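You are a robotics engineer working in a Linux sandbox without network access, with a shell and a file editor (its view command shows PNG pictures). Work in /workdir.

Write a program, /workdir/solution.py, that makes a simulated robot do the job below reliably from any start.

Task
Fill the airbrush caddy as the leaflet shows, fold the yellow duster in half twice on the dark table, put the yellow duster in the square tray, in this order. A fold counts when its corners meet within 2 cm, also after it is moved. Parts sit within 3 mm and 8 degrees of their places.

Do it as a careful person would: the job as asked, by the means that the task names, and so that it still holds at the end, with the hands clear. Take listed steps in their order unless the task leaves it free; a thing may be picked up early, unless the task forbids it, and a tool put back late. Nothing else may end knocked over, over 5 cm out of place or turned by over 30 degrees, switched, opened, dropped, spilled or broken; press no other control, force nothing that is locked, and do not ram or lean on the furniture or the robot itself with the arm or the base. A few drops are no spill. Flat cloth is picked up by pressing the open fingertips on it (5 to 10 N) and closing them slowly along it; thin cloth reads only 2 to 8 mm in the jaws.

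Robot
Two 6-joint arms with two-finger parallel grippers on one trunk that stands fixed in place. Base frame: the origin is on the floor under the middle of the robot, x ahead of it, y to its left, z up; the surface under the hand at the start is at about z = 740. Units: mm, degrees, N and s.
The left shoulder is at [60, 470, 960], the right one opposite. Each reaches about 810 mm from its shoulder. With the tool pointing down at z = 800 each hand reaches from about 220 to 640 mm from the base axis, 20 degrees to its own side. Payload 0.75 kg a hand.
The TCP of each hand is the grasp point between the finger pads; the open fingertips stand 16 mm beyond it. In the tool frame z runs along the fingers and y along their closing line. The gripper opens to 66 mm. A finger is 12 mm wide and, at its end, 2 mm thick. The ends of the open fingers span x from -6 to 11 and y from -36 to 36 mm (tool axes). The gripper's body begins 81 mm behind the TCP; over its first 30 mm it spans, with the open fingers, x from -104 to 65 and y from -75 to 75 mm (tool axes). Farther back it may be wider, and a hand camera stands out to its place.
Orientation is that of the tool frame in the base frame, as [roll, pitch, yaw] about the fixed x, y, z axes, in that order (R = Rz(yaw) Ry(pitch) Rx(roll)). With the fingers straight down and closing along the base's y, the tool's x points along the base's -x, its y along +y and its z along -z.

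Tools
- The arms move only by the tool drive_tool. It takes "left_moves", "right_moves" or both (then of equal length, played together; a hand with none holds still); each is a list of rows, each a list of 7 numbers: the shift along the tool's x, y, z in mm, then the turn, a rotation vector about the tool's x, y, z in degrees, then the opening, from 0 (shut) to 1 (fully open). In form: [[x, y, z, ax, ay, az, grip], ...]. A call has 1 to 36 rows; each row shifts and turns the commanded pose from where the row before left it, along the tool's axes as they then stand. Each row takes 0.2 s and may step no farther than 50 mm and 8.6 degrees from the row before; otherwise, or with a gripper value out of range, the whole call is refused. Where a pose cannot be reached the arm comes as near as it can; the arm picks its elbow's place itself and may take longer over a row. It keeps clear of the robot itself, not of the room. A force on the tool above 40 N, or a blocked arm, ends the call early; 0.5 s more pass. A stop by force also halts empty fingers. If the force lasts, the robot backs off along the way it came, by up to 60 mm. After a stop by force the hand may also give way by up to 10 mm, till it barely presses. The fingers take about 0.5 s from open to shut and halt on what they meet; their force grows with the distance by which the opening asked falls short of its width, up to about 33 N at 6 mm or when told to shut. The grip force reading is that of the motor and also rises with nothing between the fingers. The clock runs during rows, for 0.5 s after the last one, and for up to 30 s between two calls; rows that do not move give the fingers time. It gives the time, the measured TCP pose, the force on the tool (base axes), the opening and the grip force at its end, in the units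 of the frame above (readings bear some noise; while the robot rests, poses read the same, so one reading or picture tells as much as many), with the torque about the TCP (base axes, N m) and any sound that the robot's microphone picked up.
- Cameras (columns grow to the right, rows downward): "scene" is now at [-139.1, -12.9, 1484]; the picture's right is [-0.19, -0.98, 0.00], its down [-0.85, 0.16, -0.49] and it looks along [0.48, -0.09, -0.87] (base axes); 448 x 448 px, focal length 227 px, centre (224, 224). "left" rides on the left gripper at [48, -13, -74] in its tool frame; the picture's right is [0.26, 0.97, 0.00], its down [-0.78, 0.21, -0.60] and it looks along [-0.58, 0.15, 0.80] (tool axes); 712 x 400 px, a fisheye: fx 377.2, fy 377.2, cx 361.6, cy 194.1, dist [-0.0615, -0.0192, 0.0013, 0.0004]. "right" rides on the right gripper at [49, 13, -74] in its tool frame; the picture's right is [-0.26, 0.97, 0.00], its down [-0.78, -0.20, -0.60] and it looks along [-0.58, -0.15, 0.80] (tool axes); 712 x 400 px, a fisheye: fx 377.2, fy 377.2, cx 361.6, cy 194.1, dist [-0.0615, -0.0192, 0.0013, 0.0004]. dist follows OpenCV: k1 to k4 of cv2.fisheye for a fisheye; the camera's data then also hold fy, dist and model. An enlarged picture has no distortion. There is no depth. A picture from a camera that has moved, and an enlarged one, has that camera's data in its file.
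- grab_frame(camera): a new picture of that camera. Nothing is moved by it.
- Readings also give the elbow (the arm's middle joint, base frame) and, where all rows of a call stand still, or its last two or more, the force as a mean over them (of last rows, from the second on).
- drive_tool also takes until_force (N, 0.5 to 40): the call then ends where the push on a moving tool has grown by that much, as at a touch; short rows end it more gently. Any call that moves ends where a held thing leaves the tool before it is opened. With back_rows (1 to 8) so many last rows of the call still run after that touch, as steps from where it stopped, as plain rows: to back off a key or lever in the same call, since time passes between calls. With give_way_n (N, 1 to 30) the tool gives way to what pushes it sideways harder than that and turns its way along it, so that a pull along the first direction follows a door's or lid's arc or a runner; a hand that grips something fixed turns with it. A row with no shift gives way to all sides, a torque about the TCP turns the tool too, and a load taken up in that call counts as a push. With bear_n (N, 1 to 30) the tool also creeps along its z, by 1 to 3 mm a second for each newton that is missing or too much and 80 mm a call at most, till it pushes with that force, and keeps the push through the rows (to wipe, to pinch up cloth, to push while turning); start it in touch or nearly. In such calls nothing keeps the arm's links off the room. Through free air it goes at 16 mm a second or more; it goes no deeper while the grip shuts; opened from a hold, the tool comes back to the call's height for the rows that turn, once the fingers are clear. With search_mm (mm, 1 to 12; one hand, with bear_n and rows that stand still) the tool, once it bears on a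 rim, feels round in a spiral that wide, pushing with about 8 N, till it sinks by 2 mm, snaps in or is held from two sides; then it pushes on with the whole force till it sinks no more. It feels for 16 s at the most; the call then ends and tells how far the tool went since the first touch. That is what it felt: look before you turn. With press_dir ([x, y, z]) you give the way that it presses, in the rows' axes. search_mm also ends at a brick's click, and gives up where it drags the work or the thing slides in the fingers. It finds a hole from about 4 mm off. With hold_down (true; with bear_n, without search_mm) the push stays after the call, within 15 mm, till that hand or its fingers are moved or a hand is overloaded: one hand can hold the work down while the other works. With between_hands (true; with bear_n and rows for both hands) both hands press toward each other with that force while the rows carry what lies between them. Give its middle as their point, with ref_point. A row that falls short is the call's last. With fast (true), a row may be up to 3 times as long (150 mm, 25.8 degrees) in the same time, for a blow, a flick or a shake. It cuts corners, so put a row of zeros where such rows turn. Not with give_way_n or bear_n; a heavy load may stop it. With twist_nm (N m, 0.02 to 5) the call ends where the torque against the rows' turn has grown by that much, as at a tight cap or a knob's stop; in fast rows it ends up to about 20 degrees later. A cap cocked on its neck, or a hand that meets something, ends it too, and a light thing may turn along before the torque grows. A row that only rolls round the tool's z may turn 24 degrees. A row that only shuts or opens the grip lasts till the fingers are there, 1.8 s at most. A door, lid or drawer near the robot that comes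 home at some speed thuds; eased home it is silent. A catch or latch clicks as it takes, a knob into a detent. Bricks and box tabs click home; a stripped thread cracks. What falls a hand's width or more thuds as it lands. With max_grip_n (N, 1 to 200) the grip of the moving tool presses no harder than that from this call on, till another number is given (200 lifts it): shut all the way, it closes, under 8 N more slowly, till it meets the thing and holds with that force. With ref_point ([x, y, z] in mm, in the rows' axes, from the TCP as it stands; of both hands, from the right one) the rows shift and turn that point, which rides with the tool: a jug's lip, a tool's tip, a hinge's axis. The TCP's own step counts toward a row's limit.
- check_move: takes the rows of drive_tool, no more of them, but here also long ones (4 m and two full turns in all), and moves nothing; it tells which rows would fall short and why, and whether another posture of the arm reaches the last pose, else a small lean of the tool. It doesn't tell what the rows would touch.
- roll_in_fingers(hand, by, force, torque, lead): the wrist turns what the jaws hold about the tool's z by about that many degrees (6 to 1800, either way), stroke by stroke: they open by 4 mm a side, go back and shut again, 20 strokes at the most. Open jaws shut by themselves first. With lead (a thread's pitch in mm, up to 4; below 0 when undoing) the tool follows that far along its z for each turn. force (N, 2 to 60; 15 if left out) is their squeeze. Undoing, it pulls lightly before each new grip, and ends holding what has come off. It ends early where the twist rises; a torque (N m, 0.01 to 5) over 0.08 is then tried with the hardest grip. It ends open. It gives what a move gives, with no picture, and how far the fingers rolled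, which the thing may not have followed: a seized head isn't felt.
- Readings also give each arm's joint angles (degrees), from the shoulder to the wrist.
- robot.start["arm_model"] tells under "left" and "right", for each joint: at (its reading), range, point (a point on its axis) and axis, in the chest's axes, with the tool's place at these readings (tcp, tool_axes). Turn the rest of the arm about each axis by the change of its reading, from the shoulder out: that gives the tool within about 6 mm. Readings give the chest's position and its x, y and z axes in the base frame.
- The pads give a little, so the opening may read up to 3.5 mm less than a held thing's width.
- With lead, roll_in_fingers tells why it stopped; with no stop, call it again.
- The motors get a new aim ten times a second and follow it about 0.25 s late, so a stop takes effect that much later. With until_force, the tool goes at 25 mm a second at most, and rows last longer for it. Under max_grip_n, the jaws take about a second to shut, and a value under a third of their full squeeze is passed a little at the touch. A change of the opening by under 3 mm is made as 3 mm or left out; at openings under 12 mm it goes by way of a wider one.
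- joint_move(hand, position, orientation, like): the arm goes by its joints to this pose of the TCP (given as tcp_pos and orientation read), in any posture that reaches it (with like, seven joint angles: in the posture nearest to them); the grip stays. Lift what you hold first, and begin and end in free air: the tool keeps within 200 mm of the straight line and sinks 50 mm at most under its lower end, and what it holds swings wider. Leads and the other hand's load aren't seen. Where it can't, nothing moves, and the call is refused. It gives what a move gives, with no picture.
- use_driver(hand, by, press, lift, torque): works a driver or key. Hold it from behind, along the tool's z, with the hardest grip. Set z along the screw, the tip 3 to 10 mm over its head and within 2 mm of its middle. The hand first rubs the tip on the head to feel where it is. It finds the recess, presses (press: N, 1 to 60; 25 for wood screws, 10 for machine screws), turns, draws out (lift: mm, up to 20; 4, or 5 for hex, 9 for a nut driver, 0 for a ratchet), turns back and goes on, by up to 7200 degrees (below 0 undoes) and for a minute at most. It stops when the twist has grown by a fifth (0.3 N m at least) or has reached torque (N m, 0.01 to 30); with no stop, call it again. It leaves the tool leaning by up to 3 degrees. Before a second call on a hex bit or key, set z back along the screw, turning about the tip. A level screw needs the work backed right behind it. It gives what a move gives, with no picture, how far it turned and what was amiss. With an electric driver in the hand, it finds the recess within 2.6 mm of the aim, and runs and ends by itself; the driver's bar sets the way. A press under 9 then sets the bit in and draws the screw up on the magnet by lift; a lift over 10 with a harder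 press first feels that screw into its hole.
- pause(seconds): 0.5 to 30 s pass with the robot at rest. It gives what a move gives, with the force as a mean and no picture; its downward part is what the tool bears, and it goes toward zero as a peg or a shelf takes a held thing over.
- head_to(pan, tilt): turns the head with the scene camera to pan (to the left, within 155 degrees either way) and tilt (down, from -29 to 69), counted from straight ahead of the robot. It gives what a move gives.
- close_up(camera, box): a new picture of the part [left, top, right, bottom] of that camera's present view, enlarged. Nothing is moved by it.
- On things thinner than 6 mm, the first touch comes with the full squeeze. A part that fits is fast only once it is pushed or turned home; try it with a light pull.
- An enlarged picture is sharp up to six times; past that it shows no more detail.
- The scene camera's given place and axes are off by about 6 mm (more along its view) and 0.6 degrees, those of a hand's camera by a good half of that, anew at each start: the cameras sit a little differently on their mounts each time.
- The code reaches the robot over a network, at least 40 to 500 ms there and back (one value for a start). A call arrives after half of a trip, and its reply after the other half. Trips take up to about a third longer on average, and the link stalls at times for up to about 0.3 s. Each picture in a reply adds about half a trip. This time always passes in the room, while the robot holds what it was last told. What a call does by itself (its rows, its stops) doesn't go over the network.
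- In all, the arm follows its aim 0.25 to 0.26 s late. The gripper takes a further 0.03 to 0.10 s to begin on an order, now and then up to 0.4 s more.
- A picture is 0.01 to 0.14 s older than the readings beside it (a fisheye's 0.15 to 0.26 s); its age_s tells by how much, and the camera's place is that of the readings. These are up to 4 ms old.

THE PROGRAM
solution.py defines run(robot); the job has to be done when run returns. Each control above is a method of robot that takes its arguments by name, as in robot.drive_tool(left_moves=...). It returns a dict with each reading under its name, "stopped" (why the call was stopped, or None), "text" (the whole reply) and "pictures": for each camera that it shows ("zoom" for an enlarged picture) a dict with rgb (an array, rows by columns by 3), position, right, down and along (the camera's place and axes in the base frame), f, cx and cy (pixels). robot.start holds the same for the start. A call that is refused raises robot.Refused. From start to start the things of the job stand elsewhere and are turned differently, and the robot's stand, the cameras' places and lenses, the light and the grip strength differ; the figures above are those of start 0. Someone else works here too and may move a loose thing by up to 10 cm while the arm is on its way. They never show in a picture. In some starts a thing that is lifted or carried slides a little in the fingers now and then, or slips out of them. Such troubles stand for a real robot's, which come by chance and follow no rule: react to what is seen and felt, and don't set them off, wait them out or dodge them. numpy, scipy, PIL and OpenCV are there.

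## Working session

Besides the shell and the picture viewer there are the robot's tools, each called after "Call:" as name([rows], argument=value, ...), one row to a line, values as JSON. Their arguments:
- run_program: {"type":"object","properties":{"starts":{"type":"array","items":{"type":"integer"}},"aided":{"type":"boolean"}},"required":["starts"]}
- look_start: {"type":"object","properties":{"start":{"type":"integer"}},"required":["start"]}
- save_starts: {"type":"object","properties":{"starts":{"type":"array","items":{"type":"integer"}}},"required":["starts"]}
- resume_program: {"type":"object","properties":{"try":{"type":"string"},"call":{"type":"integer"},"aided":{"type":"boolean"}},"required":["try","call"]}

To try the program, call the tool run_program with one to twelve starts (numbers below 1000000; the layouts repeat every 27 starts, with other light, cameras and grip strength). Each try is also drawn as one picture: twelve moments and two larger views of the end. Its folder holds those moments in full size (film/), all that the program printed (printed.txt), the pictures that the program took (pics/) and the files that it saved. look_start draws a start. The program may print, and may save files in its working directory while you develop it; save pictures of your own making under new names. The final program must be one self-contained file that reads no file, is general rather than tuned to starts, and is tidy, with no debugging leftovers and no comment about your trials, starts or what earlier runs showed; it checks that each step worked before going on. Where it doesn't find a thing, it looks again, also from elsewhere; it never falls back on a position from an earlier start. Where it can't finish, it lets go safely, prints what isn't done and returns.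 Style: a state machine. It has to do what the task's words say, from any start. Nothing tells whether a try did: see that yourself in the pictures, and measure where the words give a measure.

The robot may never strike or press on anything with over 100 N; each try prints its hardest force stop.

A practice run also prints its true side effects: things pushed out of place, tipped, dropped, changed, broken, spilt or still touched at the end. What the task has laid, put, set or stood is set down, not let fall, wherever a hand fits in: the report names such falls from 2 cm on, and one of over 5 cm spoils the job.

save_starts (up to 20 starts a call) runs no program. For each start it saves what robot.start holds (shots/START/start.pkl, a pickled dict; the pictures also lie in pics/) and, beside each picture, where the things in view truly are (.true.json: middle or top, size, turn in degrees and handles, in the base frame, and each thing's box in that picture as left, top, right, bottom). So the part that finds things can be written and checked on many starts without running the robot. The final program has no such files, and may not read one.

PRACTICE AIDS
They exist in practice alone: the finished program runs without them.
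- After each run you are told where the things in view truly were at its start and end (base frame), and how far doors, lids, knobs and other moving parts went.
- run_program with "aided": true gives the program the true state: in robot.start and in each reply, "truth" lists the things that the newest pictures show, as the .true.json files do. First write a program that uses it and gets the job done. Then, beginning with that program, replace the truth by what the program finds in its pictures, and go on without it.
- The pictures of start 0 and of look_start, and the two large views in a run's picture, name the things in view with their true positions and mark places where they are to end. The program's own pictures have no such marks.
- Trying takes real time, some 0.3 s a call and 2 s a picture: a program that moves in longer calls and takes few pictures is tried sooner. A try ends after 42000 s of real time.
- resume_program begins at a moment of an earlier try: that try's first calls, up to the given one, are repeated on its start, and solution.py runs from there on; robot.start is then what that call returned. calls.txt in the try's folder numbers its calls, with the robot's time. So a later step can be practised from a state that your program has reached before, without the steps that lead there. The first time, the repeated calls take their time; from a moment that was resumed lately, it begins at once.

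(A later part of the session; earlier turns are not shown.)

```bash
cd /workdir; wc src/*.py; cat src/80_job.py
```

```text
   117    392   2825 src/10_geometry.py
   300   1742  13462 src/20_shapes.py
   340   2227  17447 src/30_vision.py
   374   2497  20385 src/35_scene.py
   387   2303  19508 src/40_arm.py
   322   2331  18205 src/50_plan.py
   294   1824  15612 src/60_parts.py
   370   2717  21522 src/70_cloth.py
   245   1092  10873 src/80_job.py
  2749  17125 139839 total


# ----------------------------------------------------------------- the job

class Job:
    """The state machine. Each state is a method that gives the next state."""
    PARTS = ['airbrush', *KIT]
    WORK_AREA = [np.array([500, y, BOARD_Z]) for y in (130, -250, 480)]

    def __init__(self, robot):
        self.link = Link(robot)
        self.head, self.arms = Head(self.link), [Arm(self.link, name) for name in ('left', 'right')]
        self.world = self.planner = self.view = None
        self.placed, self.failures, self.undone = [], Counter(), []

    def run(self, state):
        while state is not None:
            save_job(self, state.__name__)  # dev
            try:
                state = state()
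            except Trouble as trouble:
                note('TROUBLE', state.__name__, trouble)  # dev
                state = self.after(trouble, state)
        if self.undone:
            print('Not done:', '; '.join(dict.fromkeys(self.undone)))

    @property
    def waiting(self):
        """The parts that still have to go in, in the leaflet's order."""
        return [name for name in self.PARTS if name not in self.placed and self.failures[name] < 7]

    def after(self, trouble, state):
        """Count a failure and choose the state that recovers from it."""
        if state == self.fill and self.waiting:
            self.failures[self.waiting[0]] += 1
            return self.free_hands
        self.failures[state.__name__] += 1
        if self.failures[state.__name__] < 5:
            return self.free_hands if self.waiting else self.free_duster
        self.undone.append(str(trouble))
        return None if state == self.finish else self.finish

    def alone(self, arm):
        """Get one arm ready to work, with the other out of its way."""
        for other in self.arms:
            if other is not arm:
                park(self.world, other)
        if not arm.calibrated:
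            calibrate(self.world, arm)
            if arm.side < 0 and self.world.duster is not None:
                calibrate_over_duster(self.world, arm)
        return arm

    def look_over(self, target):
        """A view of the scene camera with both hands out of it."""
        for arm in self.arms:
            park(self.world, arm)
        view = self.head.survey(target)
        balance(view, self.head.tones)
        return view

    def locate_caddy(self):
        for target in self.WORK_AREA:
            view = self.look_over(target)
            try:
                if self.world is not None and self.head.confirms(view, self.world):
                    return view
                caddy = self.head.level(view, find_caddy(view))
            except Trouble:
                continue
            if self.world is None:
                self.world = World(caddy)
                self.planner = Planner(self.world, self.arms)
            self.world.set_caddy(caddy)
            for name in self.placed:
                self.world.parts[name] = self.world.parts[name].at(self.world.place(name))
            reference = board_tones(view, self.world)
            self.head.tones = view.balance = self.head.tones if reference is None else reference
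            return view
        raise Trouble('the caddy is not found')

    def survey(self):
        """Find the caddy, the duster and every part that is not yet in its place."""
        view = self.locate_caddy()
        world = self.world
        try:
            world.duster = Cloth(view)
        except Trouble:
            world.duster = None
        loose = [name for name in self.PARTS if name not in self.placed]
        world.parts = {name: world.parts[name] for name in self.placed}
        for name in loose:
            part = Thing(name, shape_of(name), world.place(name))
            if self.failures[name] and merit_of(view, part, world.others() + [world.caddy]) > 0.85:
                world.parts[name] = part
        world.parts.update(Finder(view, world).find([name for name in loose if name not in world.parts]))
        return self.seek if self.missing() else self.fill

    def missing(self):
        """The parts that are not found, or only faintly after a faint match has proved wrong."""
        parts, misled = self.world.parts, [name for name, _ in self.world.disproved]
        return [name for name in self.waiting if name not in parts or (name in misled and parts[name].merit < 0.85)]

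    def seek(self):
        """Look for missing parts to both sides, then from above with a hand camera."""
        world, missing = self.world, self.missing()
        spots = carry(world.caddy.T, [(x, y, 0) for y in (0, -190, 190, -380) for x in (-190, -20)])
        for index, target in enumerate(self.WORK_AREA[1:] + list(spots)):
            if index < 2:
                view = self.look_over(target)
            else:
                arm = self.alone(self.arms[int(target[1] < -100)])
                hover(world, arm, target, 300)
                view = arm.look(frame_at(target, 130))
            for name, part in Finder(view, world).find(missing).items():
                if name not in world.parts or part.merit > world.parts[name].merit:
                    world.parts[name] = part
            missing = [name for name in missing if name not in world.parts or world.parts[name].merit < 0.8]
            if not missing:
                break
        return self.fill

    def fill(self):
        """Take the next part one move nearer to its place."""
        if not self.waiting:
            return self.review
        name, world = self.waiting[0], self.world
        if name not in world.parts:
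            raise Trouble(f'the {name} is not found')
        if not world.parts[name].plain or self.failures[name] >= 2:
            examine(world, self.alone(self.arms[int(world.parts[name].middle[1] < -120)]), name)
        move = self.planner.next_move(world.parts[name], self.failures[name])
        note('PLAN', name, move.arm.name, move.final, move.cost, move.width, move.pick[:3, 2], move.goal[:3, 3], move.arm.calibration.joints(move.pick), move.arm.calibration.joints(move.place))  # dev
        self.alone(move.arm)
        Handler(world, move).run()
        self.failures[name] += 0.5
        return self.recheck

    def tick_off(self, name):
        self.world.parts[name] = Thing(name, shape_of(name), self.world.place(name))
        self.placed.append(name)

    def recheck(self):
        """Tick the next part off if it was last seen in its place, or near it and a closer look shows it there."""
        for name in self.waiting[:1]:
            part = self.world.parts.get(name)
            note('RESULT', name, part and np.array(self.world.error(part)), part and part.plain)  # dev
            if part is not None and self.world.error(part)[0] < 6:
                if (part.plain and self.world.fits(part)) or is_seated(self.world, self.alone(self.arms[0]), name):
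                    self.tick_off(name)
        return self.fill

    def free_hands(self):
        """Put down what a hand still holds and draw it back."""
        for arm in self.arms:
            if arm.held is not None and arm.opening > 5:
                name = arm.held.name
                arm.move(clear_above(self.world, arm, arm.T, load_cloud(arm), least=5), pace=0.3, free=False)
                Handler(self.world, self.planner.rid(arm, self.failures[name] < 2.5 and not self.failures['free_hands'])).put()
            arm.held = None
            if not arm.parked and self.world is not None:
                withdraw(self.world, arm)
        self.failures['free_hands'] = 0
        if self.world is not None:
            self.recheck()
        return self.survey

    def review(self):
        """See that every part is still in its place, and give those that were left out a second round."""
        view, world = self.locate_caddy(), self.world
        self.failures['review'] += 1
        if self.failures['review'] > 2:
            return self.see_duster
        for name in list(self.placed):
            merit = merit_of(view, world.parts[name], world.others(name) + [world.caddy])
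            note('review', name, merit, np.array(world.parts[name].why))  # dev
            if merit < 0.72 and not is_seated(world, self.alone(self.arms[0]), name):
                self.placed.remove(name)
        for name in set(self.PARTS) - set(self.placed):
            self.failures[name] = min(self.failures[name], 3)
        return self.survey if self.waiting else self.see_duster

    def see_duster(self):
        """Find the duster and the tray, and tell by its outline what is to be done with it next."""
        world = self.world
        for shift in ((-130, -414, 0), (-130, -250, 0), (-100, -600, 0)):
            view = self.look_over(at_height(world.caddy.T[:3, 3] + shift, 0))
            try:
                world.duster = duster = Cloth(view)
                if world.tray is None or norm(duster.middle - world.tray.middle) > 90:
                    world.tray = find_tray(view)
            except Trouble:
                continue
            seen(self, view)  # dev
            if duster.whole:
                break
        else:
            raise Trouble('the duster and the tray are not seen')
        if norm(duster.middle - world.tray.middle) < 45:
            return self.finish
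        return {0: self.fold_once, 1: self.fold_again, 2: self.stow}.get(duster.folds, self.spread)

    def fold_once(self):
        for arm in self.arms[::-1]:
            if not arm.knows_duster:
                calibrate_over_duster(self.world, self.alone(arm))
        fold_once(self.world, self.head, *self.arms)
        return self.see_duster

    def fold_again(self):
        fold_again(self.world, self.head, self.arms[1])
        return self.see_duster

    def stow(self):
        self.failures['stow'] += 1
        stow(self.world, self.arms[1])
        return self.see_duster if self.failures['stow'] < 5 else self.finish

    def spread(self):
        self.undone.append('the duster is rumpled')
        return self.finish

    def free_duster(self):
        """Lower the duster where a hand still holds it, let go and draw back."""
        for arm in self.arms:
            if not arm.parked:
                if 0.4 < arm.opening < 15 and tips(arm)[2] > TABLE_Z + 30:
                    arm.move(shifted(arm.T, Z * (TABLE_Z + 26 - tips(arm)[2])), pace=0.3, free=False)
        for arm in self.arms:
            if not arm.parked:
                arm.set_opening(44)
                withdraw(self.world, arm)
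        return self.see_duster

    def finish(self):
        self.undone += [f'the {name} is not in the caddy' for name in self.PARTS if name not in self.placed]
        for arm in self.arms:
            if arm.held is None:
                park(self.world, arm)
        return None


def run(robot):
    job = Job(robot)
    job.run(job.survey)
```

```bash
cd /workdir; cat src/70_cloth.py
```

```text
# ------------------------------------------------------ handling the duster

TIP = np.array([3.5, 0, Fingers.TIP])       # the middle of the fingertips

# How an edge is held. The fingers are set down `opening` apart and press with `force`, the one behind higher by
# `rise` (open, nearly shut); they shut with `push` against the drag. The edge falls `tab` ahead of them as they open.
Hold = namedtuple('Hold', 'layers opening rise force push tab')
SINGLE, DOUBLE, FOURFOLD = Hold(1, 35, (1.2, 0), 3, 0, 26), Hold(2, 48, (1.6, 1), 4, 2, 31), Hold(4, 44, (3.2, 2), 4, 2, 35)
def probe(*a): pass  # dev
record, seen, _job, _stage = probe, probe, [0], ['']  # dev


def tips_at(rotation, point):
    """Tool poses that have the fingertips at a point, for a rotation or a stack of them."""
    T = np.tile(np.eye(4), rotation.shape[:-2] + (1, 1))
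    T[..., :3, :3], T[..., :3, 3] = rotation, point - rotation @ TIP
    return T


def tips(arm):
    return carry(arm.T, TIP)


def at_height(points, height):
    """Points moved to a height over the table."""
    return points * (1, 1, 0) + Z * (TABLE_Z + height)


class Pinch:
    """One or two hands that hold an edge of the duster, `inset` from its corners. Their fingers close along `ahead`,
    the way that the edge faces. `sides` tells for each hand whether it is to the left (1) or to the right (-1) of
    that, and `cameras` whether its camera is on its outer (1) or inner side (-1). Points are rows, one for each hand."""
    LEANS = np.arange(-48, 49, 4.0)
    GAP, STEEPEST = 5, 14

    def __init__(self, world, hold, sides, cameras, leans, ahead, inset=0):
        self.world, self.hold, self.arms, self.sides = world, hold, list(sides), np.array(list(sides.values()))
        self.cameras, self.leans, self.ahead, self.inset = cameras, np.array(leans, float), ahead, inset
        self.attitudes, self.span = None, 0
        self.onward = Z * 35        # how much farther the hands have to be able to go from a stance

    @property
    def tilt(self):
        return np.arctan2(self.hold.rise[0], self.hold.opening) / RAD

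    @property
    def across(self):
        return np.cross(Z, self.ahead)

    @property
    def outward(self):
        return np.outer(self.sides, self.across)

    @property
    def poses(self):
        return np.array([arm.T for arm in self.arms])

    @property
    def points(self):
        return np.array([tips(arm) for arm in self.arms])

    def stance(self, points, tilt, play):
        """Tool poses with the fingertips at the points: in reach, clear of each other and near to the last ones.
        They may lean sideways, and differ by about `play` from the wished tilt, which puts the wrist ahead."""
        attitudes = np.array(list(itertools.product(self.LEANS, self.LEANS if play else [tilt])))
        rotations = turn(Z * bearing(self.ahead)) @ hinge(Y, attitudes[:, 1]) @ hinge(X, attitudes[:, 0])
        ranked = []
        for index, (arm, point) in enumerate(zip(self.arms, points)):
            poses = tips_at(rotations @ pointing(-90 * self.sides[index] * self.cameras[index]), point)
            cost = (((attitudes - (self.leans[index], tilt)) / (6 * len(self.arms), play or 1)) ** 2).sum(1)
            cost += posture_cost(arm, poses) + posture_cost(arm, shifted(poses, self.onward))
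            if self.attitudes is not None:
                cost += (((attitudes - self.attitudes[index]) / 20) ** 2).sum(1)
            order, cloud = np.argsort(cost)[:min(150, np.isfinite(cost).sum())], hand_cloud(arm, max(arm.opening, 10))
            if len(order):
                gap = self.world.clearance(shifted(poses[order], Z * 6), cloud, off_walls=8)
                cost[order] += np.maximum(8 - gap, 0) ** 2 / 8
                order = order[gap > 2.5]
            ranked.append([(cost[k], attitudes[k], poses[k], carry(poses[k], cloud)) for k in order])
        for choice in sorted(itertools.product(*ranked), key=lambda choice: sum(option[0] for option in choice))[:3000]:
            _, attitudes, poses, clouds = zip(*choice)
            if len(clouds) == 1 or cKDTree(clouds[0]).query(clouds[1], distance_upper_bound=22)[0].min() > 22:
                self.attitudes = np.array(attitudes)
                return np.array(poses)
        raise Trouble('the hands do not reach the duster')

    def through(self, stances, pace=0.4, opening=None, free=True):
        """Take the hands through stances, without a halt between them."""
        tip = pose(position=TIP)
        ways = np.array([self.poses, *stances]).swapaxes(0, 1) @ tip
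        twists = np.array([list(map(twist_between, way, way[1:])) for way in ways])
        marks = np.r_[0, np.cumsum(np.maximum(norm(twists[..., :3]) / 45, norm(twists[..., 3:]) / 8).max(0) + 0.01)]
        shares = np.interp(eased(int(2 + 1.5 * marks[-1] / pace)) * marks[-1], marks, np.arange(len(marks)))
        legs = np.minimum(shares.astype(int), len(stances) - 1)
        routes = [[twisted(way[leg], twist[leg] * (share - leg)) for leg, share in zip(legs, shares)] for way, twist in zip(ways, twists)]
        drive({arm: arm.route(route @ inverse(tip)) for arm, route in zip(self.arms, routes)}, opening, free)
        note('through', self.attitudes.ravel(), *[np.r_[tips(arm) - way[-1, :3, 3], arm.opening] for arm, way in zip(self.arms, ways)])  # dev

    def way_to(self, start, end, turned=0, play=20):
        """Stances from one set of points to another, whose line and the fingers turn by an angle on the way."""
        count = int(max(norm(end - start).max() / 45, abs(turned) / 12)) + 1
        stances, spokes = [], start - start.mean(0)
        rest = end - start.mean(0) - spokes @ turn(Z * turned).T
        for share in np.arange(1, count + 1) / count:
            self.ahead = turn(Z * turned / count) @ self.ahead
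            stances.append(self.stance(start.mean(0) + spokes @ turn(Z * turned * share).T + rest * share, 0, play))
        return stances

    def go(self, *waypoints, turned=0, play=20, pace=0.4):
        """Carry the edge through sets of points; on the last leg the fingers turn by an angle."""
        stops = [self.points, *waypoints]
        self.through([stance for start, end in zip(stops, waypoints)
                      for stance in self.way_to(start, end, turned * (end is waypoints[-1]), play)], pace)
        self.check_hold()

    def settle(self, points, within=2):
        settle(dict(zip(self.arms, points)), TIP, within, 2, 1)

    def check_hold(self):
        if min(arm.opening for arm in self.arms) < 0.4:
            raise Trouble('the duster is not in the fingers')

    def standing(self, T, point, opening):
        """A tool pose, shifted so that the fingertip ahead stands with its inner edge at a point."""
        side = np.sign(T[:3, 1] @ self.ahead)
        T = tips_at(T[:3, :3], point - T[:3, 1] * side * opening / 2)
        sole = carry(T, [(x, side * (opening / 2 + y), Fingers.TIP) for x in (-2, 9) for y in (0, 2)])
        return shifted(T, Z * (point[2] - sole[:, 2].min()))

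    def footing(self, edges):
        """Tool poses with the open fingers astride points of the edge, the one ahead just outside of it."""
        opening = self.hold.opening
        middles = at_height(edges + self.ahead * (self.GAP - opening / 2), 2 + self.hold.rise[0] / 2)
        return np.array([self.standing(T, at_height(edge + self.ahead * self.GAP, 0), opening)
                         for T, edge in zip(self.stance(middles, self.tilt, 0), edges)])

    def edge_in(self, view, edge, within):
        """Where a view shows the edge, on the line along `ahead` through a point that is near to it."""
        offsets = cloth_rim(view, edge, within + 10) - edge
        beyond = (offsets @ self.ahead)[abs(offsets @ self.across) < 9].max(initial=-99)
        if abs(beyond) > within:
            raise Trouble("the duster's edge is not where it was seen")
        return edge + self.ahead * beyond

    def edge_seen(self, arm, edge, outward):
        """Where exactly to take the edge, as the hand camera sees it and, if that is in its view, the corner."""
        edge = at_height(edge, self.hold.layers)
        view, corner = arm.look(frame_at(edge + outward * self.inset / 2, 35 + self.inset / 2)), edge + outward * self.inset
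        before = edge  # dev
        if self.inset and view.visible(corner + np.outer((0, 4, 8), self.ahead + outward), []).all():
            corner = cloth_corner(view, corner, self.ahead + outward, 22)
            edge = edge + outward * ((corner - edge) @ outward - self.inset)
        edge = self.edge_in(view, edge, 30)
        mark(view, 'edge', [before, edge, edge + outward * self.inset]); note('edge', arm.name, edge - before)  # dev
        return edge

    def take(self, corners):
        """Pinch the edge and lift it a little. Gives the points at which it was taken."""
        edges = corners - self.outward * self.inset
        footing = self.footing(edges)
        for arm, T in zip(self.arms, shifted(footing, -footing[:, :3, 2] * 40)):
            travel(self.world, arm, T, arm.WIDEST)
        edges = np.array([self.edge_seen(*each) for each in zip(self.arms, edges, self.outward)])
        over = shifted(self.footing(edges), Z * (8 + self.hold.layers))
        self.through([shifted(over, Z)], 0.3, self.hold.opening)
        for arm, T in zip(self.arms, over):
            arm.settle(T, TIP, tries=0)
        self.settle((over @ np.r_[TIP, 1])[:, :3], 1.2)
        self.leans, self.span = self.attitudes[:, 0], norm(edges[0] - edges[-1])
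        record(_job[0], f'{_stage[0]} before', dict(edges=edges, set=dict(lean=self.leans[0])))  # dev
        self.scoop(at_height(edges + self.ahead * self.GAP, 0))
        self.through([shifted(self.poses, Z * 20)], 0.15, 0, False)
        self.onward = Z * 5
        self.check_hold()
        return edges

    def press(self, poses, force):
        """Set the fingertips down at poses and press them on."""
        drive({arm: np.vstack([arm.route(straight(arm.T, T, count=3)), arm.pushing([T], -Z * force)])
               for arm, T in zip(self.arms, poses)}, free=False, max_grip_n=200)
        note('press', *[np.r_[tips(arm) - carry(T, TIP), arm.read('wrist_force')] for arm, T in zip(self.arms, poses)])  # dev

    def shutting(self, arm, start, widths):
        """The poses of a hand whose finger ahead goes the whole way while the jaws shut. It tilts so that both
        fingertips stay down, as far as the arm's joints allow."""
        rises = np.interp(widths, (12, self.hold.opening), self.hold.rise[::-1])
        tilts = np.clip(np.arctan2(rises, np.maximum(widths, 1)) / RAD, self.tilt, self.STEEPEST) - self.tilt
        for most in np.linspace(tilts[-1], 0, 6):
            poses = np.array([self.standing(pose(turn(self.across * min(tilt, most))) @ arm.T,
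                                            start - self.ahead * (self.hold.opening - max(width, 3)), width)
                              for width, tilt in zip(widths, tilts)])
            if (arm.margin(arm.calibration.joints(poses)) > (0, 0.5, 1, 0, 7, 0)).all():
                break
        note('tilts', self.tilt, most, arm.calibration.joints(poses)[[0, -1]].round().ravel())  # dev
        return poses

    def scoop(self, starts):
        """Press the fingertips down and close them slowly, so that the one ahead raises the edge."""
        hold, row = self.hold, 0
        widths = np.r_[np.linspace(hold.opening, 0, int(hold.opening / 3.3) + 1), 0, 0]
        ways = np.array([self.shutting(arm, start, widths) for arm, start in zip(self.arms, starts)])
        for _ in range(3):
            self.press(ways[:, row], hold.force)
            routes = {arm: arm.pushing(way[row + 1:], -Z * hold.force - self.ahead * hold.push) for arm, way in zip(self.arms, ways)}
            if not drive(routes, widths[row + 1:], free=False, expect_stop=True):
                break
            row = min(np.argmax(widths < min(arm.opening for arm in self.arms) + 1), len(widths) - 2)
        note('closed', *[np.r_[tips(arm) - carry(way[-1], TIP), arm.read('wrist_force'), arm.opening, arm.read('grasp_force')] for arm, way in zip(self.arms, ways)])  # dev

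    def left_behind(self, head, edge):
        """Whether some of the cloth still lies where the edge has been taken from."""
        view = head.glance(frame_at(edge - self.ahead * 30, 90))
        offsets = cloth_rim(view, edge, 120) - edge
        inward = -(offsets @ self.ahead)[abs(offsets @ self.outward[0] - 25) < 22].max(initial=-120)
        mark(view, 'under', [edge, edge - self.ahead * inward]); note('under', inward); record(_job[0], '2 taken', dict(under=inward))  # dev
        return inward < 55

    def corners_near(self, corners):
        """The corners that lie ahead, as far as the hand cameras show them. One on the outer side of its hand
        sees only the edge next to the corner."""
        corners = corners.copy()
        for index, (arm, outward, camera) in enumerate(zip(self.arms, self.outward, self.cameras)):
            spot = corners[index] - outward * 70 * (camera > 0)
            view = arm.look(frame_at(spot, 35))
            before = corners[index].copy()  # dev
            with suppress(Trouble):
                corners[index] += (self.edge_in(view, spot, 22) if camera > 0 else cloth_corner(view, spot, self.ahead + outward, 25)) - spot
            mark(view, 'corner', [spot, spot + corners[index] - before]); note('corner', arm.name, corners[index], corners[index] - before)  # dev
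        return corners

    def over(self, corners, short, height):
        """Where the fingertips are when the held corners are a little short of others, with the edge just taut."""
        points = at_height(corners - self.outward * self.inset - self.ahead * (self.hold.tab + short), height)
        return points.mean(0) + unit(points - points.mean(0)) * (self.span + 4) / 2

    def lay_on(self, corners, radius, lead, drop, allowance):
        """Bring the held corners over the ones that lie ahead and let them go from the height `drop`.
        The layers do not slide on each other, so where the corners end is decided on the way down: the hands
        keep `lead` ahead of a slope of 45 degrees, and are off by `allowance` for the way that the corners fall.
        Gives the points at which the fingers opened."""
        thickness, tab = 4 * self.hold.layers, self.hold.tab
        self.go(self.over(corners + allowance, radius - tab, radius - tab + 2),
                self.over(corners + allowance, 90 - lead, thickness + 85), play=12, pace=0.3)
        corners = self.corners_near(corners)
        if len(self.arms) > 1:
            self.ahead = unit(np.cross(self.sides @ corners, Z))
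        self.onward = self.ahead * 24 + Z * 10
        for height in (66, 40):
            goals = self.over(corners + allowance, height - lead, thickness + height)
            self.go(goals, play=8, pace=0.12)
            if height > 50:
                self.settle(goals)
        goals = self.over(corners + allowance, 4.5, thickness + drop)
        self.go(goals + Z * 3 - self.ahead * 2, play=8, pace=0.15)
        self.settle(goals)
        probe('laid', self.arms, dict(corners=corners, goals=goals, attitudes=self.attitudes))  # dev
        self.let_go()
        return goals

    def let_go(self):
        """Open the finger ahead, so that the edge falls that way."""
        widths = np.linspace(0, 44, 4)[1:]
        along = Z * abs(self.poses[:, 2:3, 1]) + self.ahead * 0.6
        ways = [np.array([shifted(T, way * (width - 4) / 2) for width in widths]) for T, way in zip(self.poses, along)]
        drive({arm: arm.route(way) for arm, way in zip(self.arms, ways)}, widths, False)
        self.onward = Z * 5
        self.through([shifted(self.poses, Z * 18)], 0.2)

    def smooth(self, points):
        """Stroke out the ridge that the fingers have left in the edge: set them down astride of it and open them."""
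        widths, points = np.linspace(43, Arm.WIDEST, 8), at_height(points, 3)
        record(_job[0], '2 left')  # dev
        self.through(self.way_to(self.points, at_height(points, 45), 90, play=6), opening=widths[0])
        poses = np.array([self.standing(T, point + self.ahead * widths[0] / 2, widths[0])
                          for T, point in zip(self.stance(points, 0, 0), points)])
        self.through([shifted(poses, Z * 9)], 0.2)
        self.press(poses, 2)
        drive({arm: arm.pushing([T] * len(widths), -Z * 2) for arm, T in zip(self.arms, poses)}, widths, False)
        self.through([shifted(self.poses, Z * 22)], 0.2)

    def leave(self):
        up = self.points + Z * 30
        aside = up + Z * 30 + [Y * 70 * arm.side for arm in self.arms]
        self.through(self.way_to(self.points, up, play=8) + self.way_to(up, aside, play=8))


def trailing_corners(head, edge, ahead, width, height):
    """The right and the left corner of an edge that has been laid down, as far as the scene camera shows them."""
    view = head.glance(frame_at(at_height(edge, 0), width / 2 + 50))
    outwards = np.outer((-1, 1), np.cross(Z, ahead))
    corners = at_height(edge + outwards * width / 2, height)
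    for index, outward in enumerate(outwards):
        before = corners[index].copy()  # dev
        with suppress(Trouble):
            corners[index] = cloth_corner(view, corners[index], ahead + outward, 55)
        mark(view, 'corner', [before, corners[index]]); note('corner', 'head', corners[index], corners[index] - before)  # dev
    return corners


def fold_once(world, head, left, right):
    """Take the duster up by its near edge, turn it, lay half of it down and the other half on that."""
    duster, hang = world.duster, 238
    length, width = norm(duster.span), duster.width
    pinch = Pinch(world, SINGLE, {left: -1, right: 1}, (1, -1), (20, 4), unit(duster.span), 44)
    pinch.take(duster.corners[[3, 0]])

    edge = np.array([max(world.table_edge + 12 + width / 2, 422),
                     np.clip(-160, world.tray.middle[1] + 141, world.board_edge - 8 - length / 2), 0])
    spokes, turned = np.outer((-1, 1), X) * pinch.span / 2, wrap(-90 - bearing(pinch.ahead))
    high = at_height(edge - Y * 15, length)
    pinch.go(at_height(pinch.points, 110), high - X * 40 + Y * 60 + spokes @ turn(-Z * turned).T, high + spokes, turned=turned)
    way = [(5, hang), (45, hang - 22), (57, hang - 32), (length / 2 + 8, hang - length / 2 + 6)]
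    pinch.go(*[at_height(edge + Y * behind + spokes, height) for behind, height in way], pace=0.3)
    record(_job[0], '1 half down')  # dev
    pinch.lay_on(trailing_corners(head, edge, -Y, width, 1), length / 2, lead=16, drop=20, allowance=np.array([(3, 15, 0), (3, 3, 0)]))
    pinch.leave()


def take_both_layers(pinch, head, corner):
    """Take the end of the halved duster; put it back and try again where the lower layer stays down."""
    for _ in range(4):
        edge, = pinch.take(corner[None])
        pinch.go(at_height(edge - pinch.ahead * 76, 60)[None], play=8, pace=0.25)
        if not pinch.left_behind(head, edge):
            return edge
        pinch.go(at_height(edge - pinch.ahead * pinch.hold.tab, 18)[None], play=8, pace=0.25)
        pinch.let_go()
        corner = edge + pinch.outward[0] * pinch.inset
    raise Trouble('only one layer of the duster comes into the fingers')


def fold_again(world, head, right):
    """Take the halved duster up by the middle of its near end, draw it out flat over the table's edge, and lay the
    held half on the other."""
    duster, hang, towing = world.duster, 243, 100
    length = norm(duster.span)
    pinch = Pinch(world, DOUBLE, {right: 1}, (-1,), (-4,), unit(duster.span), 56)
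    y = max(take_both_layers(pinch, head, duster.corners[0])[1], world.tray.middle[1] + 215)

    before, edge = np.array([[world.table_edge - 42, y, 0]]), np.array([[max(world.table_edge + 35, 335), y, 0]])
    pinch.go(at_height(pinch.points, 130), at_height(before, length + 15), turned=wrap(180 - bearing(pinch.ahead)), pace=0.35)
    pinch.go(at_height(before, towing), at_height(edge + X * (hang + 48 - towing), towing), pace=0.3)
    record(_job[0], '2 towed')  # dev
    pinch.go(at_height(edge + X * (length / 2 + 8), hang - length / 2 + 6), pace=0.3)
    record(_job[0], '2 half down')  # dev
    crease, corner = trailing_corners(head, edge[0] + X * 15, -X, duster.width, 3)
    pinch.ahead = towards(180 + np.clip(bearing(corner - crease) + 90, -14, 5))
    laid = pinch.lay_on(corner[None], length / 2, lead=21, drop=16, allowance=np.array([5, 2, 0]))
    pinch.smooth(laid + pinch.ahead * 15)
    pinch.leave()


def stow(world, right):
    """Take the folded duster by its last fold, swing it round and draw it into the tray."""
    tray, duster = world.tray, world.duster
    pinch = Pinch(world, FOURFOLD, {right: -1}, (1,), (0,), -unit(duster.span))
    pinch.take(duster.edge_near(duster.corners.mean(0), pinch.ahead)[None])
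    turned = (bearing(tray.T[:3, 0]) - bearing(pinch.ahead) + 45) % 90 - 135
    radius, ahead = norm(duster.span) / 2 - FOURFOLD.tab + 4, pinch.ahead
    for third in (1, 2, 3):
        spoke = turn(Z * turned * third / 3) @ ahead * (radius + 12 + 10 * third)
        pinch.go(at_height(duster.middle + spoke, 24 + 6 * third)[None], turned=turned / 3, pace=0.25)
    goal = at_height(tray.middle + pinch.ahead * radius, Tray.FLOOR + 16)[None]
    pinch.go(at_height(goal - pinch.ahead * 40, 42), pace=0.3)
    pinch.go(goal, play=12, pace=0.25)
    record(_job[0], '3 laid')  # dev
    pinch.let_go()
    pinch.leave()
```

```bash
cd /workdir/dev; cat build.py; echo ------; cat drv/util.py; echo ------; cat drv/c11.py; echo -----; cat drv/v.py; echo ----; cat an23.py; ls . drv
```

```text
import glob,sys,re
src=''.join(open(f).read() for f in sorted(glob.glob('/workdir/src/*.py')))
if len(sys.argv)>1:
    src+=open('/workdir/dev/hooks.py').read()+''.join(open(f'/workdir/dev/drv/{a}.py').read() for a in sys.argv[1:])
else:
    src=''.join(l for l in src.splitlines(True) if not l.rstrip().endswith('# dev'))
compile(src,'solution.py','exec'); open('/workdir/solution.py','w').write(src); print(len(src.splitlines()),'lines')
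------

def dump(rgb, tag):
    _state['n'] += 1; os.makedirs('ov', exist_ok=True); name = f"{_state['calls']:03d}_{_state['n']:03d}"
    im = rgb[:, :, ::-1].copy(); cv2.putText(im, name + ' ' + tag, (5, 22), 0, .6, (0, 255, 0), 2); cv2.imwrite(f'ov/{name}_c_{tag.replace(" ", "_")}.jpg', im)
def tell(r, tag):
    d = truth_things(r).get('yellow duster')
    if d:
        c = np.array(d['own_corners'])
        note('TRUTH', tag, str(c.astype(int).tolist()), d.get('lies_open'), d.get('top_z'), 'pairs', norm(c[0] - c[3]), norm(c[1] - c[2]), 'all', norm(c[:, None] - c).max())
def handsnap(arm, tag, points=None):
    v = arm.look(frame_at(carry(arm.T, (0, 0, 16)), 55) if points is None else points); dump(v.rgb, tag); return v
def cloth_look(job, tag):
    view = job.look_over(job.world.duster.middle - 100 * Y); tell(_last[0], tag)
    pickle.dump(dict(rgb=view.rgb, f=view.f, centre=view.centre, T=view.T, balance=view.balance), open(f'{tag}.pkl', 'wb'))
    job.world.duster = d = Cloth(view); note('cloth', d.corners[:, :2].ravel(), d.area, d.whole)
    dump(job.head.glance(frame_at(d.middle, 140)).rgb, tag); return view
_last = [None]; _job = [None]; _call2 = Link.call
def _keep(self, c, **k):
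    _last[0] = r = _call2(self, c, **k); return r
Link.call = _keep
def snap(job, tag, half=160):
    dump(job.head.glance(frame_at((job.world.tray.middle if 'tray' in _state else job.world.duster.middle) + 40 * Z - 20 * X, half)).rgb, tag); tell(_last[0], tag)
def wall(tag): note('WALL', tag, time.strftime('%H:%M:%S'))
def clear_duster(robot):
    wall('start'); job = Job(robot); job.survey(); d = job.world.duster
    hull = cv2.convexHull(np.float32(d.outline[:, :2]))
    on = [n for n, p in job.world.parts.items() if cv2.pointPolygonTest(hull, tuple(map(float, p.middle[:2])), True) > -38]
    note('ON', str(on))
    Job.waiting = property(lambda self: [n for n in self.PARTS if n in on and n not in self.placed and self.failures[n] < 4])
    job.run(job.fill); cloth_look(job, 'cleared')
    job.alone(job.arms[0]); calibrate_over_duster(job.world, job.arms[0], 2); job.alone(job.arms[1])
    return job

def quiet(f):
    import traceback
    try: f()
    except Exception as e: note('CRASH', traceback.format_exc()[-700:])
------

def mark(view, tag, points):
    im = view.rgb.copy()
    for k, (u, v) in enumerate(view.project(np.array(points))): cv2.circle(im, (int(np.clip(u, -99, 9999)), int(np.clip(v, -99, 9999))), 5, [(0, 255, 255), (255, 0, 255), (255, 0, 0), (255, 0, 0)][k], 2)
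    dump(im, f'{_stage[0]} {tag}')
def probe(tag, arms=(), extra=None, size=85):
    job = _job[0]; tag = f'{_stage[0]} {tag}'
    if not arms: dump(job.head.glance(frame_at(at_height(np.mean([tips(a) for a in job.arms if not a.parked] or [job.world.duster.middle], 0), 60), 170)).rgb, tag)
    for arm in arms: dump(arm.look(frame_at(at_height(tips(arm), 5), size)).rgb, tag)
    record(job, tag, extra)
def record(job, tag, extra=None):
    tell(_last[0], tag); d = truth_things(_last[0]).get('yellow duster')
    with open('et.pkl', 'ab') as f: pickle.dump(dict(tag=tag, c=d and np.array(d['own_corners']) + getattr(job, 'offset', 0), top=d and d.get('top_z'), tips=np.array([tips(a) for a in job.arms]), T=[a.T for a in job.arms], jaws=[a.opening for a in job.arms], P=dict(P), extra=extra), f)
def seen(job, view):
    d = job.world.duster; tag = {0: 'flat', 1: 'half', 2: 'quarter', None: 'rumpled'}[d.folds]
    if norm(d.middle - job.world.tray.middle) < 80: tag = 'stowed'
    t = truth_things(_last[0]).get('yellow duster')
    if d.folds == 0 and t: job.offset = (d.corners.mean(0) - np.mean(t['own_corners'], 0)) * (1, 1, 0)
    pickle.dump(dict(rgb=view.rgb, f=view.f, centre=view.centre, T=view.T, balance=view.balance), open(f"{tag}_{_state['calls']}.pkl", 'wb'))
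    note('cloth', tag, d.corners[:, :2].ravel(), d.size, d.area, d.whole, 'tray', job.world.tray.middle); record(job, tag); wall(tag)
    dump(job.head.glance(frame_at(d.middle, 150)).rgb, tag); _stage[0] = str((d.folds or 0) + 1)
def two(key, value, k=2):
    v = list(P[key]); v[k] = value; P[key] = tuple(v)
def on_duster(job):
    d = job.world and job.world.duster
    if not d: return []
    hull = cv2.convexHull(np.float32(d.outline[:, :2]))
    return [n for n, p in job.world.parts.items() if cv2.pointPolygonTest(hull, tuple(map(float, p.middle[:2])), True) > -38]
_t0 = time.time(); _n = [0, 0]
Job.review0 = Job.review
Job.review = lambda self: self.review0() if _n[1] else self.see_duster
def _waiting(self):
    late = time.time() - _t0 > _n[1] * 60
    return [n for n in self.PARTS if n not in self.placed and self.failures[n] < 4 and (not late or n in on_duster(self) or any(a.held and a.held.name == n for a in self.arms))]
Job.waiting = property(_waiting)
def run(robot):
    wall('start'); n = int(os.getcwd().split('start')[-1].split('_')[0]) if 'start' in os.getcwd() else 0
    resumed = robot.start['time_s'] > 5
    for k, v in variant(n).items(): two(k, v) if isinstance(P.get(k), tuple) and not isinstance(v, tuple) else P.update({k: v})
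    _n[:] = n, limit(n)
    if 3000 <= n < 4000: Job.see_duster = lambda self: self.finish
    if not P['stow']: Job.stow = lambda self: self.finish
    note('P', str(variant(n)))
    if resumed:
        import glob
        t = robot.start['time_s']; best = None
        for d in sorted(glob.glob(f'/workdir/runs/0*_start{n}')):
            if d == os.getcwd() or not os.path.exists(d + '/notes.txt'): continue
            for m in re.finditer(r'\[(\d+) (\d+)s\] STATE (\w+)', open(d + '/notes.txt').read()):
                if abs(int(m[2]) - t) < 6 and best is None and m[3] != 'see_duster': best = (f'{d}/jobs/{m[1]}.pkl', m[3])
        note('RESUME', str(best), t); job = _job[0] = load_job(robot, best[0]); _last[0] = robot.start; _stage[0] = str(job.world.duster.folds + 1)
        record(job, ['flat', 'half', 'quarter'][job.world.duster.folds]); quiet(lambda: job.run(getattr(job, best[1])))
    else:
        job = _job[0] = Job(robot); quiet(lambda: job.run(job.survey))
    wall('end')
-----
def variant(n):
    g = n // 27
    def four(key, value): return tuple(list(P[key][:4]) + [value])
    s = g % 3
    return dict(rise=four('rise', [(3.2, 2), (1.6, 1), (3.2, 2)][s]), force=four('force', [4, 4, 5][s]), push=four('push', 2), opening=four('opening', [44, 44, 34][s]),
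                stroke=[(40, 66), (28, 60)][g // 3 % 2], stroking=[1.5, 3.5][g // 6 % 2])
def limit(n): return 58 if 3000 <= n < 4000 else 0
----
from an9 import *
import glob,cv2
G={}; exec(''.join(open(f).read() for f in sorted(glob.glob('/workdir/src/*.py')))+'\ndef note(*a): pass',G)
def gaps(cl):
    o=np.int32(np.round(cl.outline[:,:2]*4)); out=[]
    D=cv2.convexityDefects(o,np.sort(cv2.convexHull(o,returnPoints=False),axis=0))
    for a,b,_,dep in D[:,0]:
        ch=np.linalg.norm(o[a]-o[b])/4; dep=dep/256/4
        if dep>0.18*ch and ch>8: out.append((round(ch),round(dep),int(np.argmin(np.linalg.norm(cl.corners[:,:2]-(o[a]+o[b])/8,axis=1)))))
    return out
for pat in sys.argv[1].split(','):
  for d in runs(pat):
    R={r['tag']:r for r in recs(d)}; o=''
    for tag in ('half','quarter','stowed'):
        fs=sorted(glob.glob(d+f'/{tag}_*.pkl'))
        if not fs or tag not in R: continue
        s=pickle.load(open(fs[-1],'rb')); vw=G['View'](s['rgb'],s['f'],s['centre'],s['T']); vw.balance=s['balance']; cl=G['Cloth'](vw); c=R[tag]['c']
        try: g=gaps(cl)
        except Exception as e: g='ERR'
        t=max(np.linalg.norm(c[2]-c[1]),np.linalg.norm(c[3]-c[0])) if tag=='half' else np.linalg.norm(c[:,None]-c,axis=-1).max()
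        o+=f" | {tag[0]} {t:.0f} {v(cl.size)} {cl.area/cl.size.prod():.2f} {g}"
    print(d[-4:],o)
.:
70_cloth_019.py
70_cloth_020.py
70_cloth_021.py
a.png
an1.py
an10.py
an11.py
an12.py
an13.py
an14.py
an15.py
an16.py
an17.py
an18.py
an19.py
an2.py
an20.py
an21.py
an22.py
an23.py
an3.py
an4.py
an5.py
an6.py
an7.py
an8.py
an9.py
b.png
ba.pkl
ba.py
base.py
build.py
cache
colours.pkl
cs.py
d1.txt
data.py
drv
dry6.py
dry7.py
dry8.py
dry_cloth.py
e1.py
e2.py
e28.py
e3.py
e30.py
e31.py
e4.py
ed.py
fake.py
fing.py
fing2.py
fing3.py
flip.pkl
flip1.py
flip2.py
flip3.py
fr1.py
fr2.py
fr3.py
fr4.py
g1.py
g2.py
g3.py
hooks.py
jl.py
jl2.py
jl3.py
k1.py
k2.py
kin.py
lib.py
m0.png
m1.png
m2.png
mont.py
mos.py
nt.sh
old_cloth_c6.py
old_cloth_corner_over.py
old_cloth_drape.py
onduster.py
ov.py
pl1.py
pl2.py
prof.py
prof2.py
prof3.py
pt.py
rect.py
replay.py
rp1.py
rp2.py
src_026
src_028
src_029
src_030
src_031
src_036
src_038
src_039
src_040
src_before_026
sub.py
sum.py
t1.py
t2.py
t3.py
t4.py
t5.py
t6.py
var.sh

drv:
aided1.py
c1.py
c10.py
c11.py
c2.py
c3.py
c4.py
c5.py
c6.py
c7.py
c8.py
c9.py
none.py
p1.py
steps.py
util.py
v.py
x1.py
```

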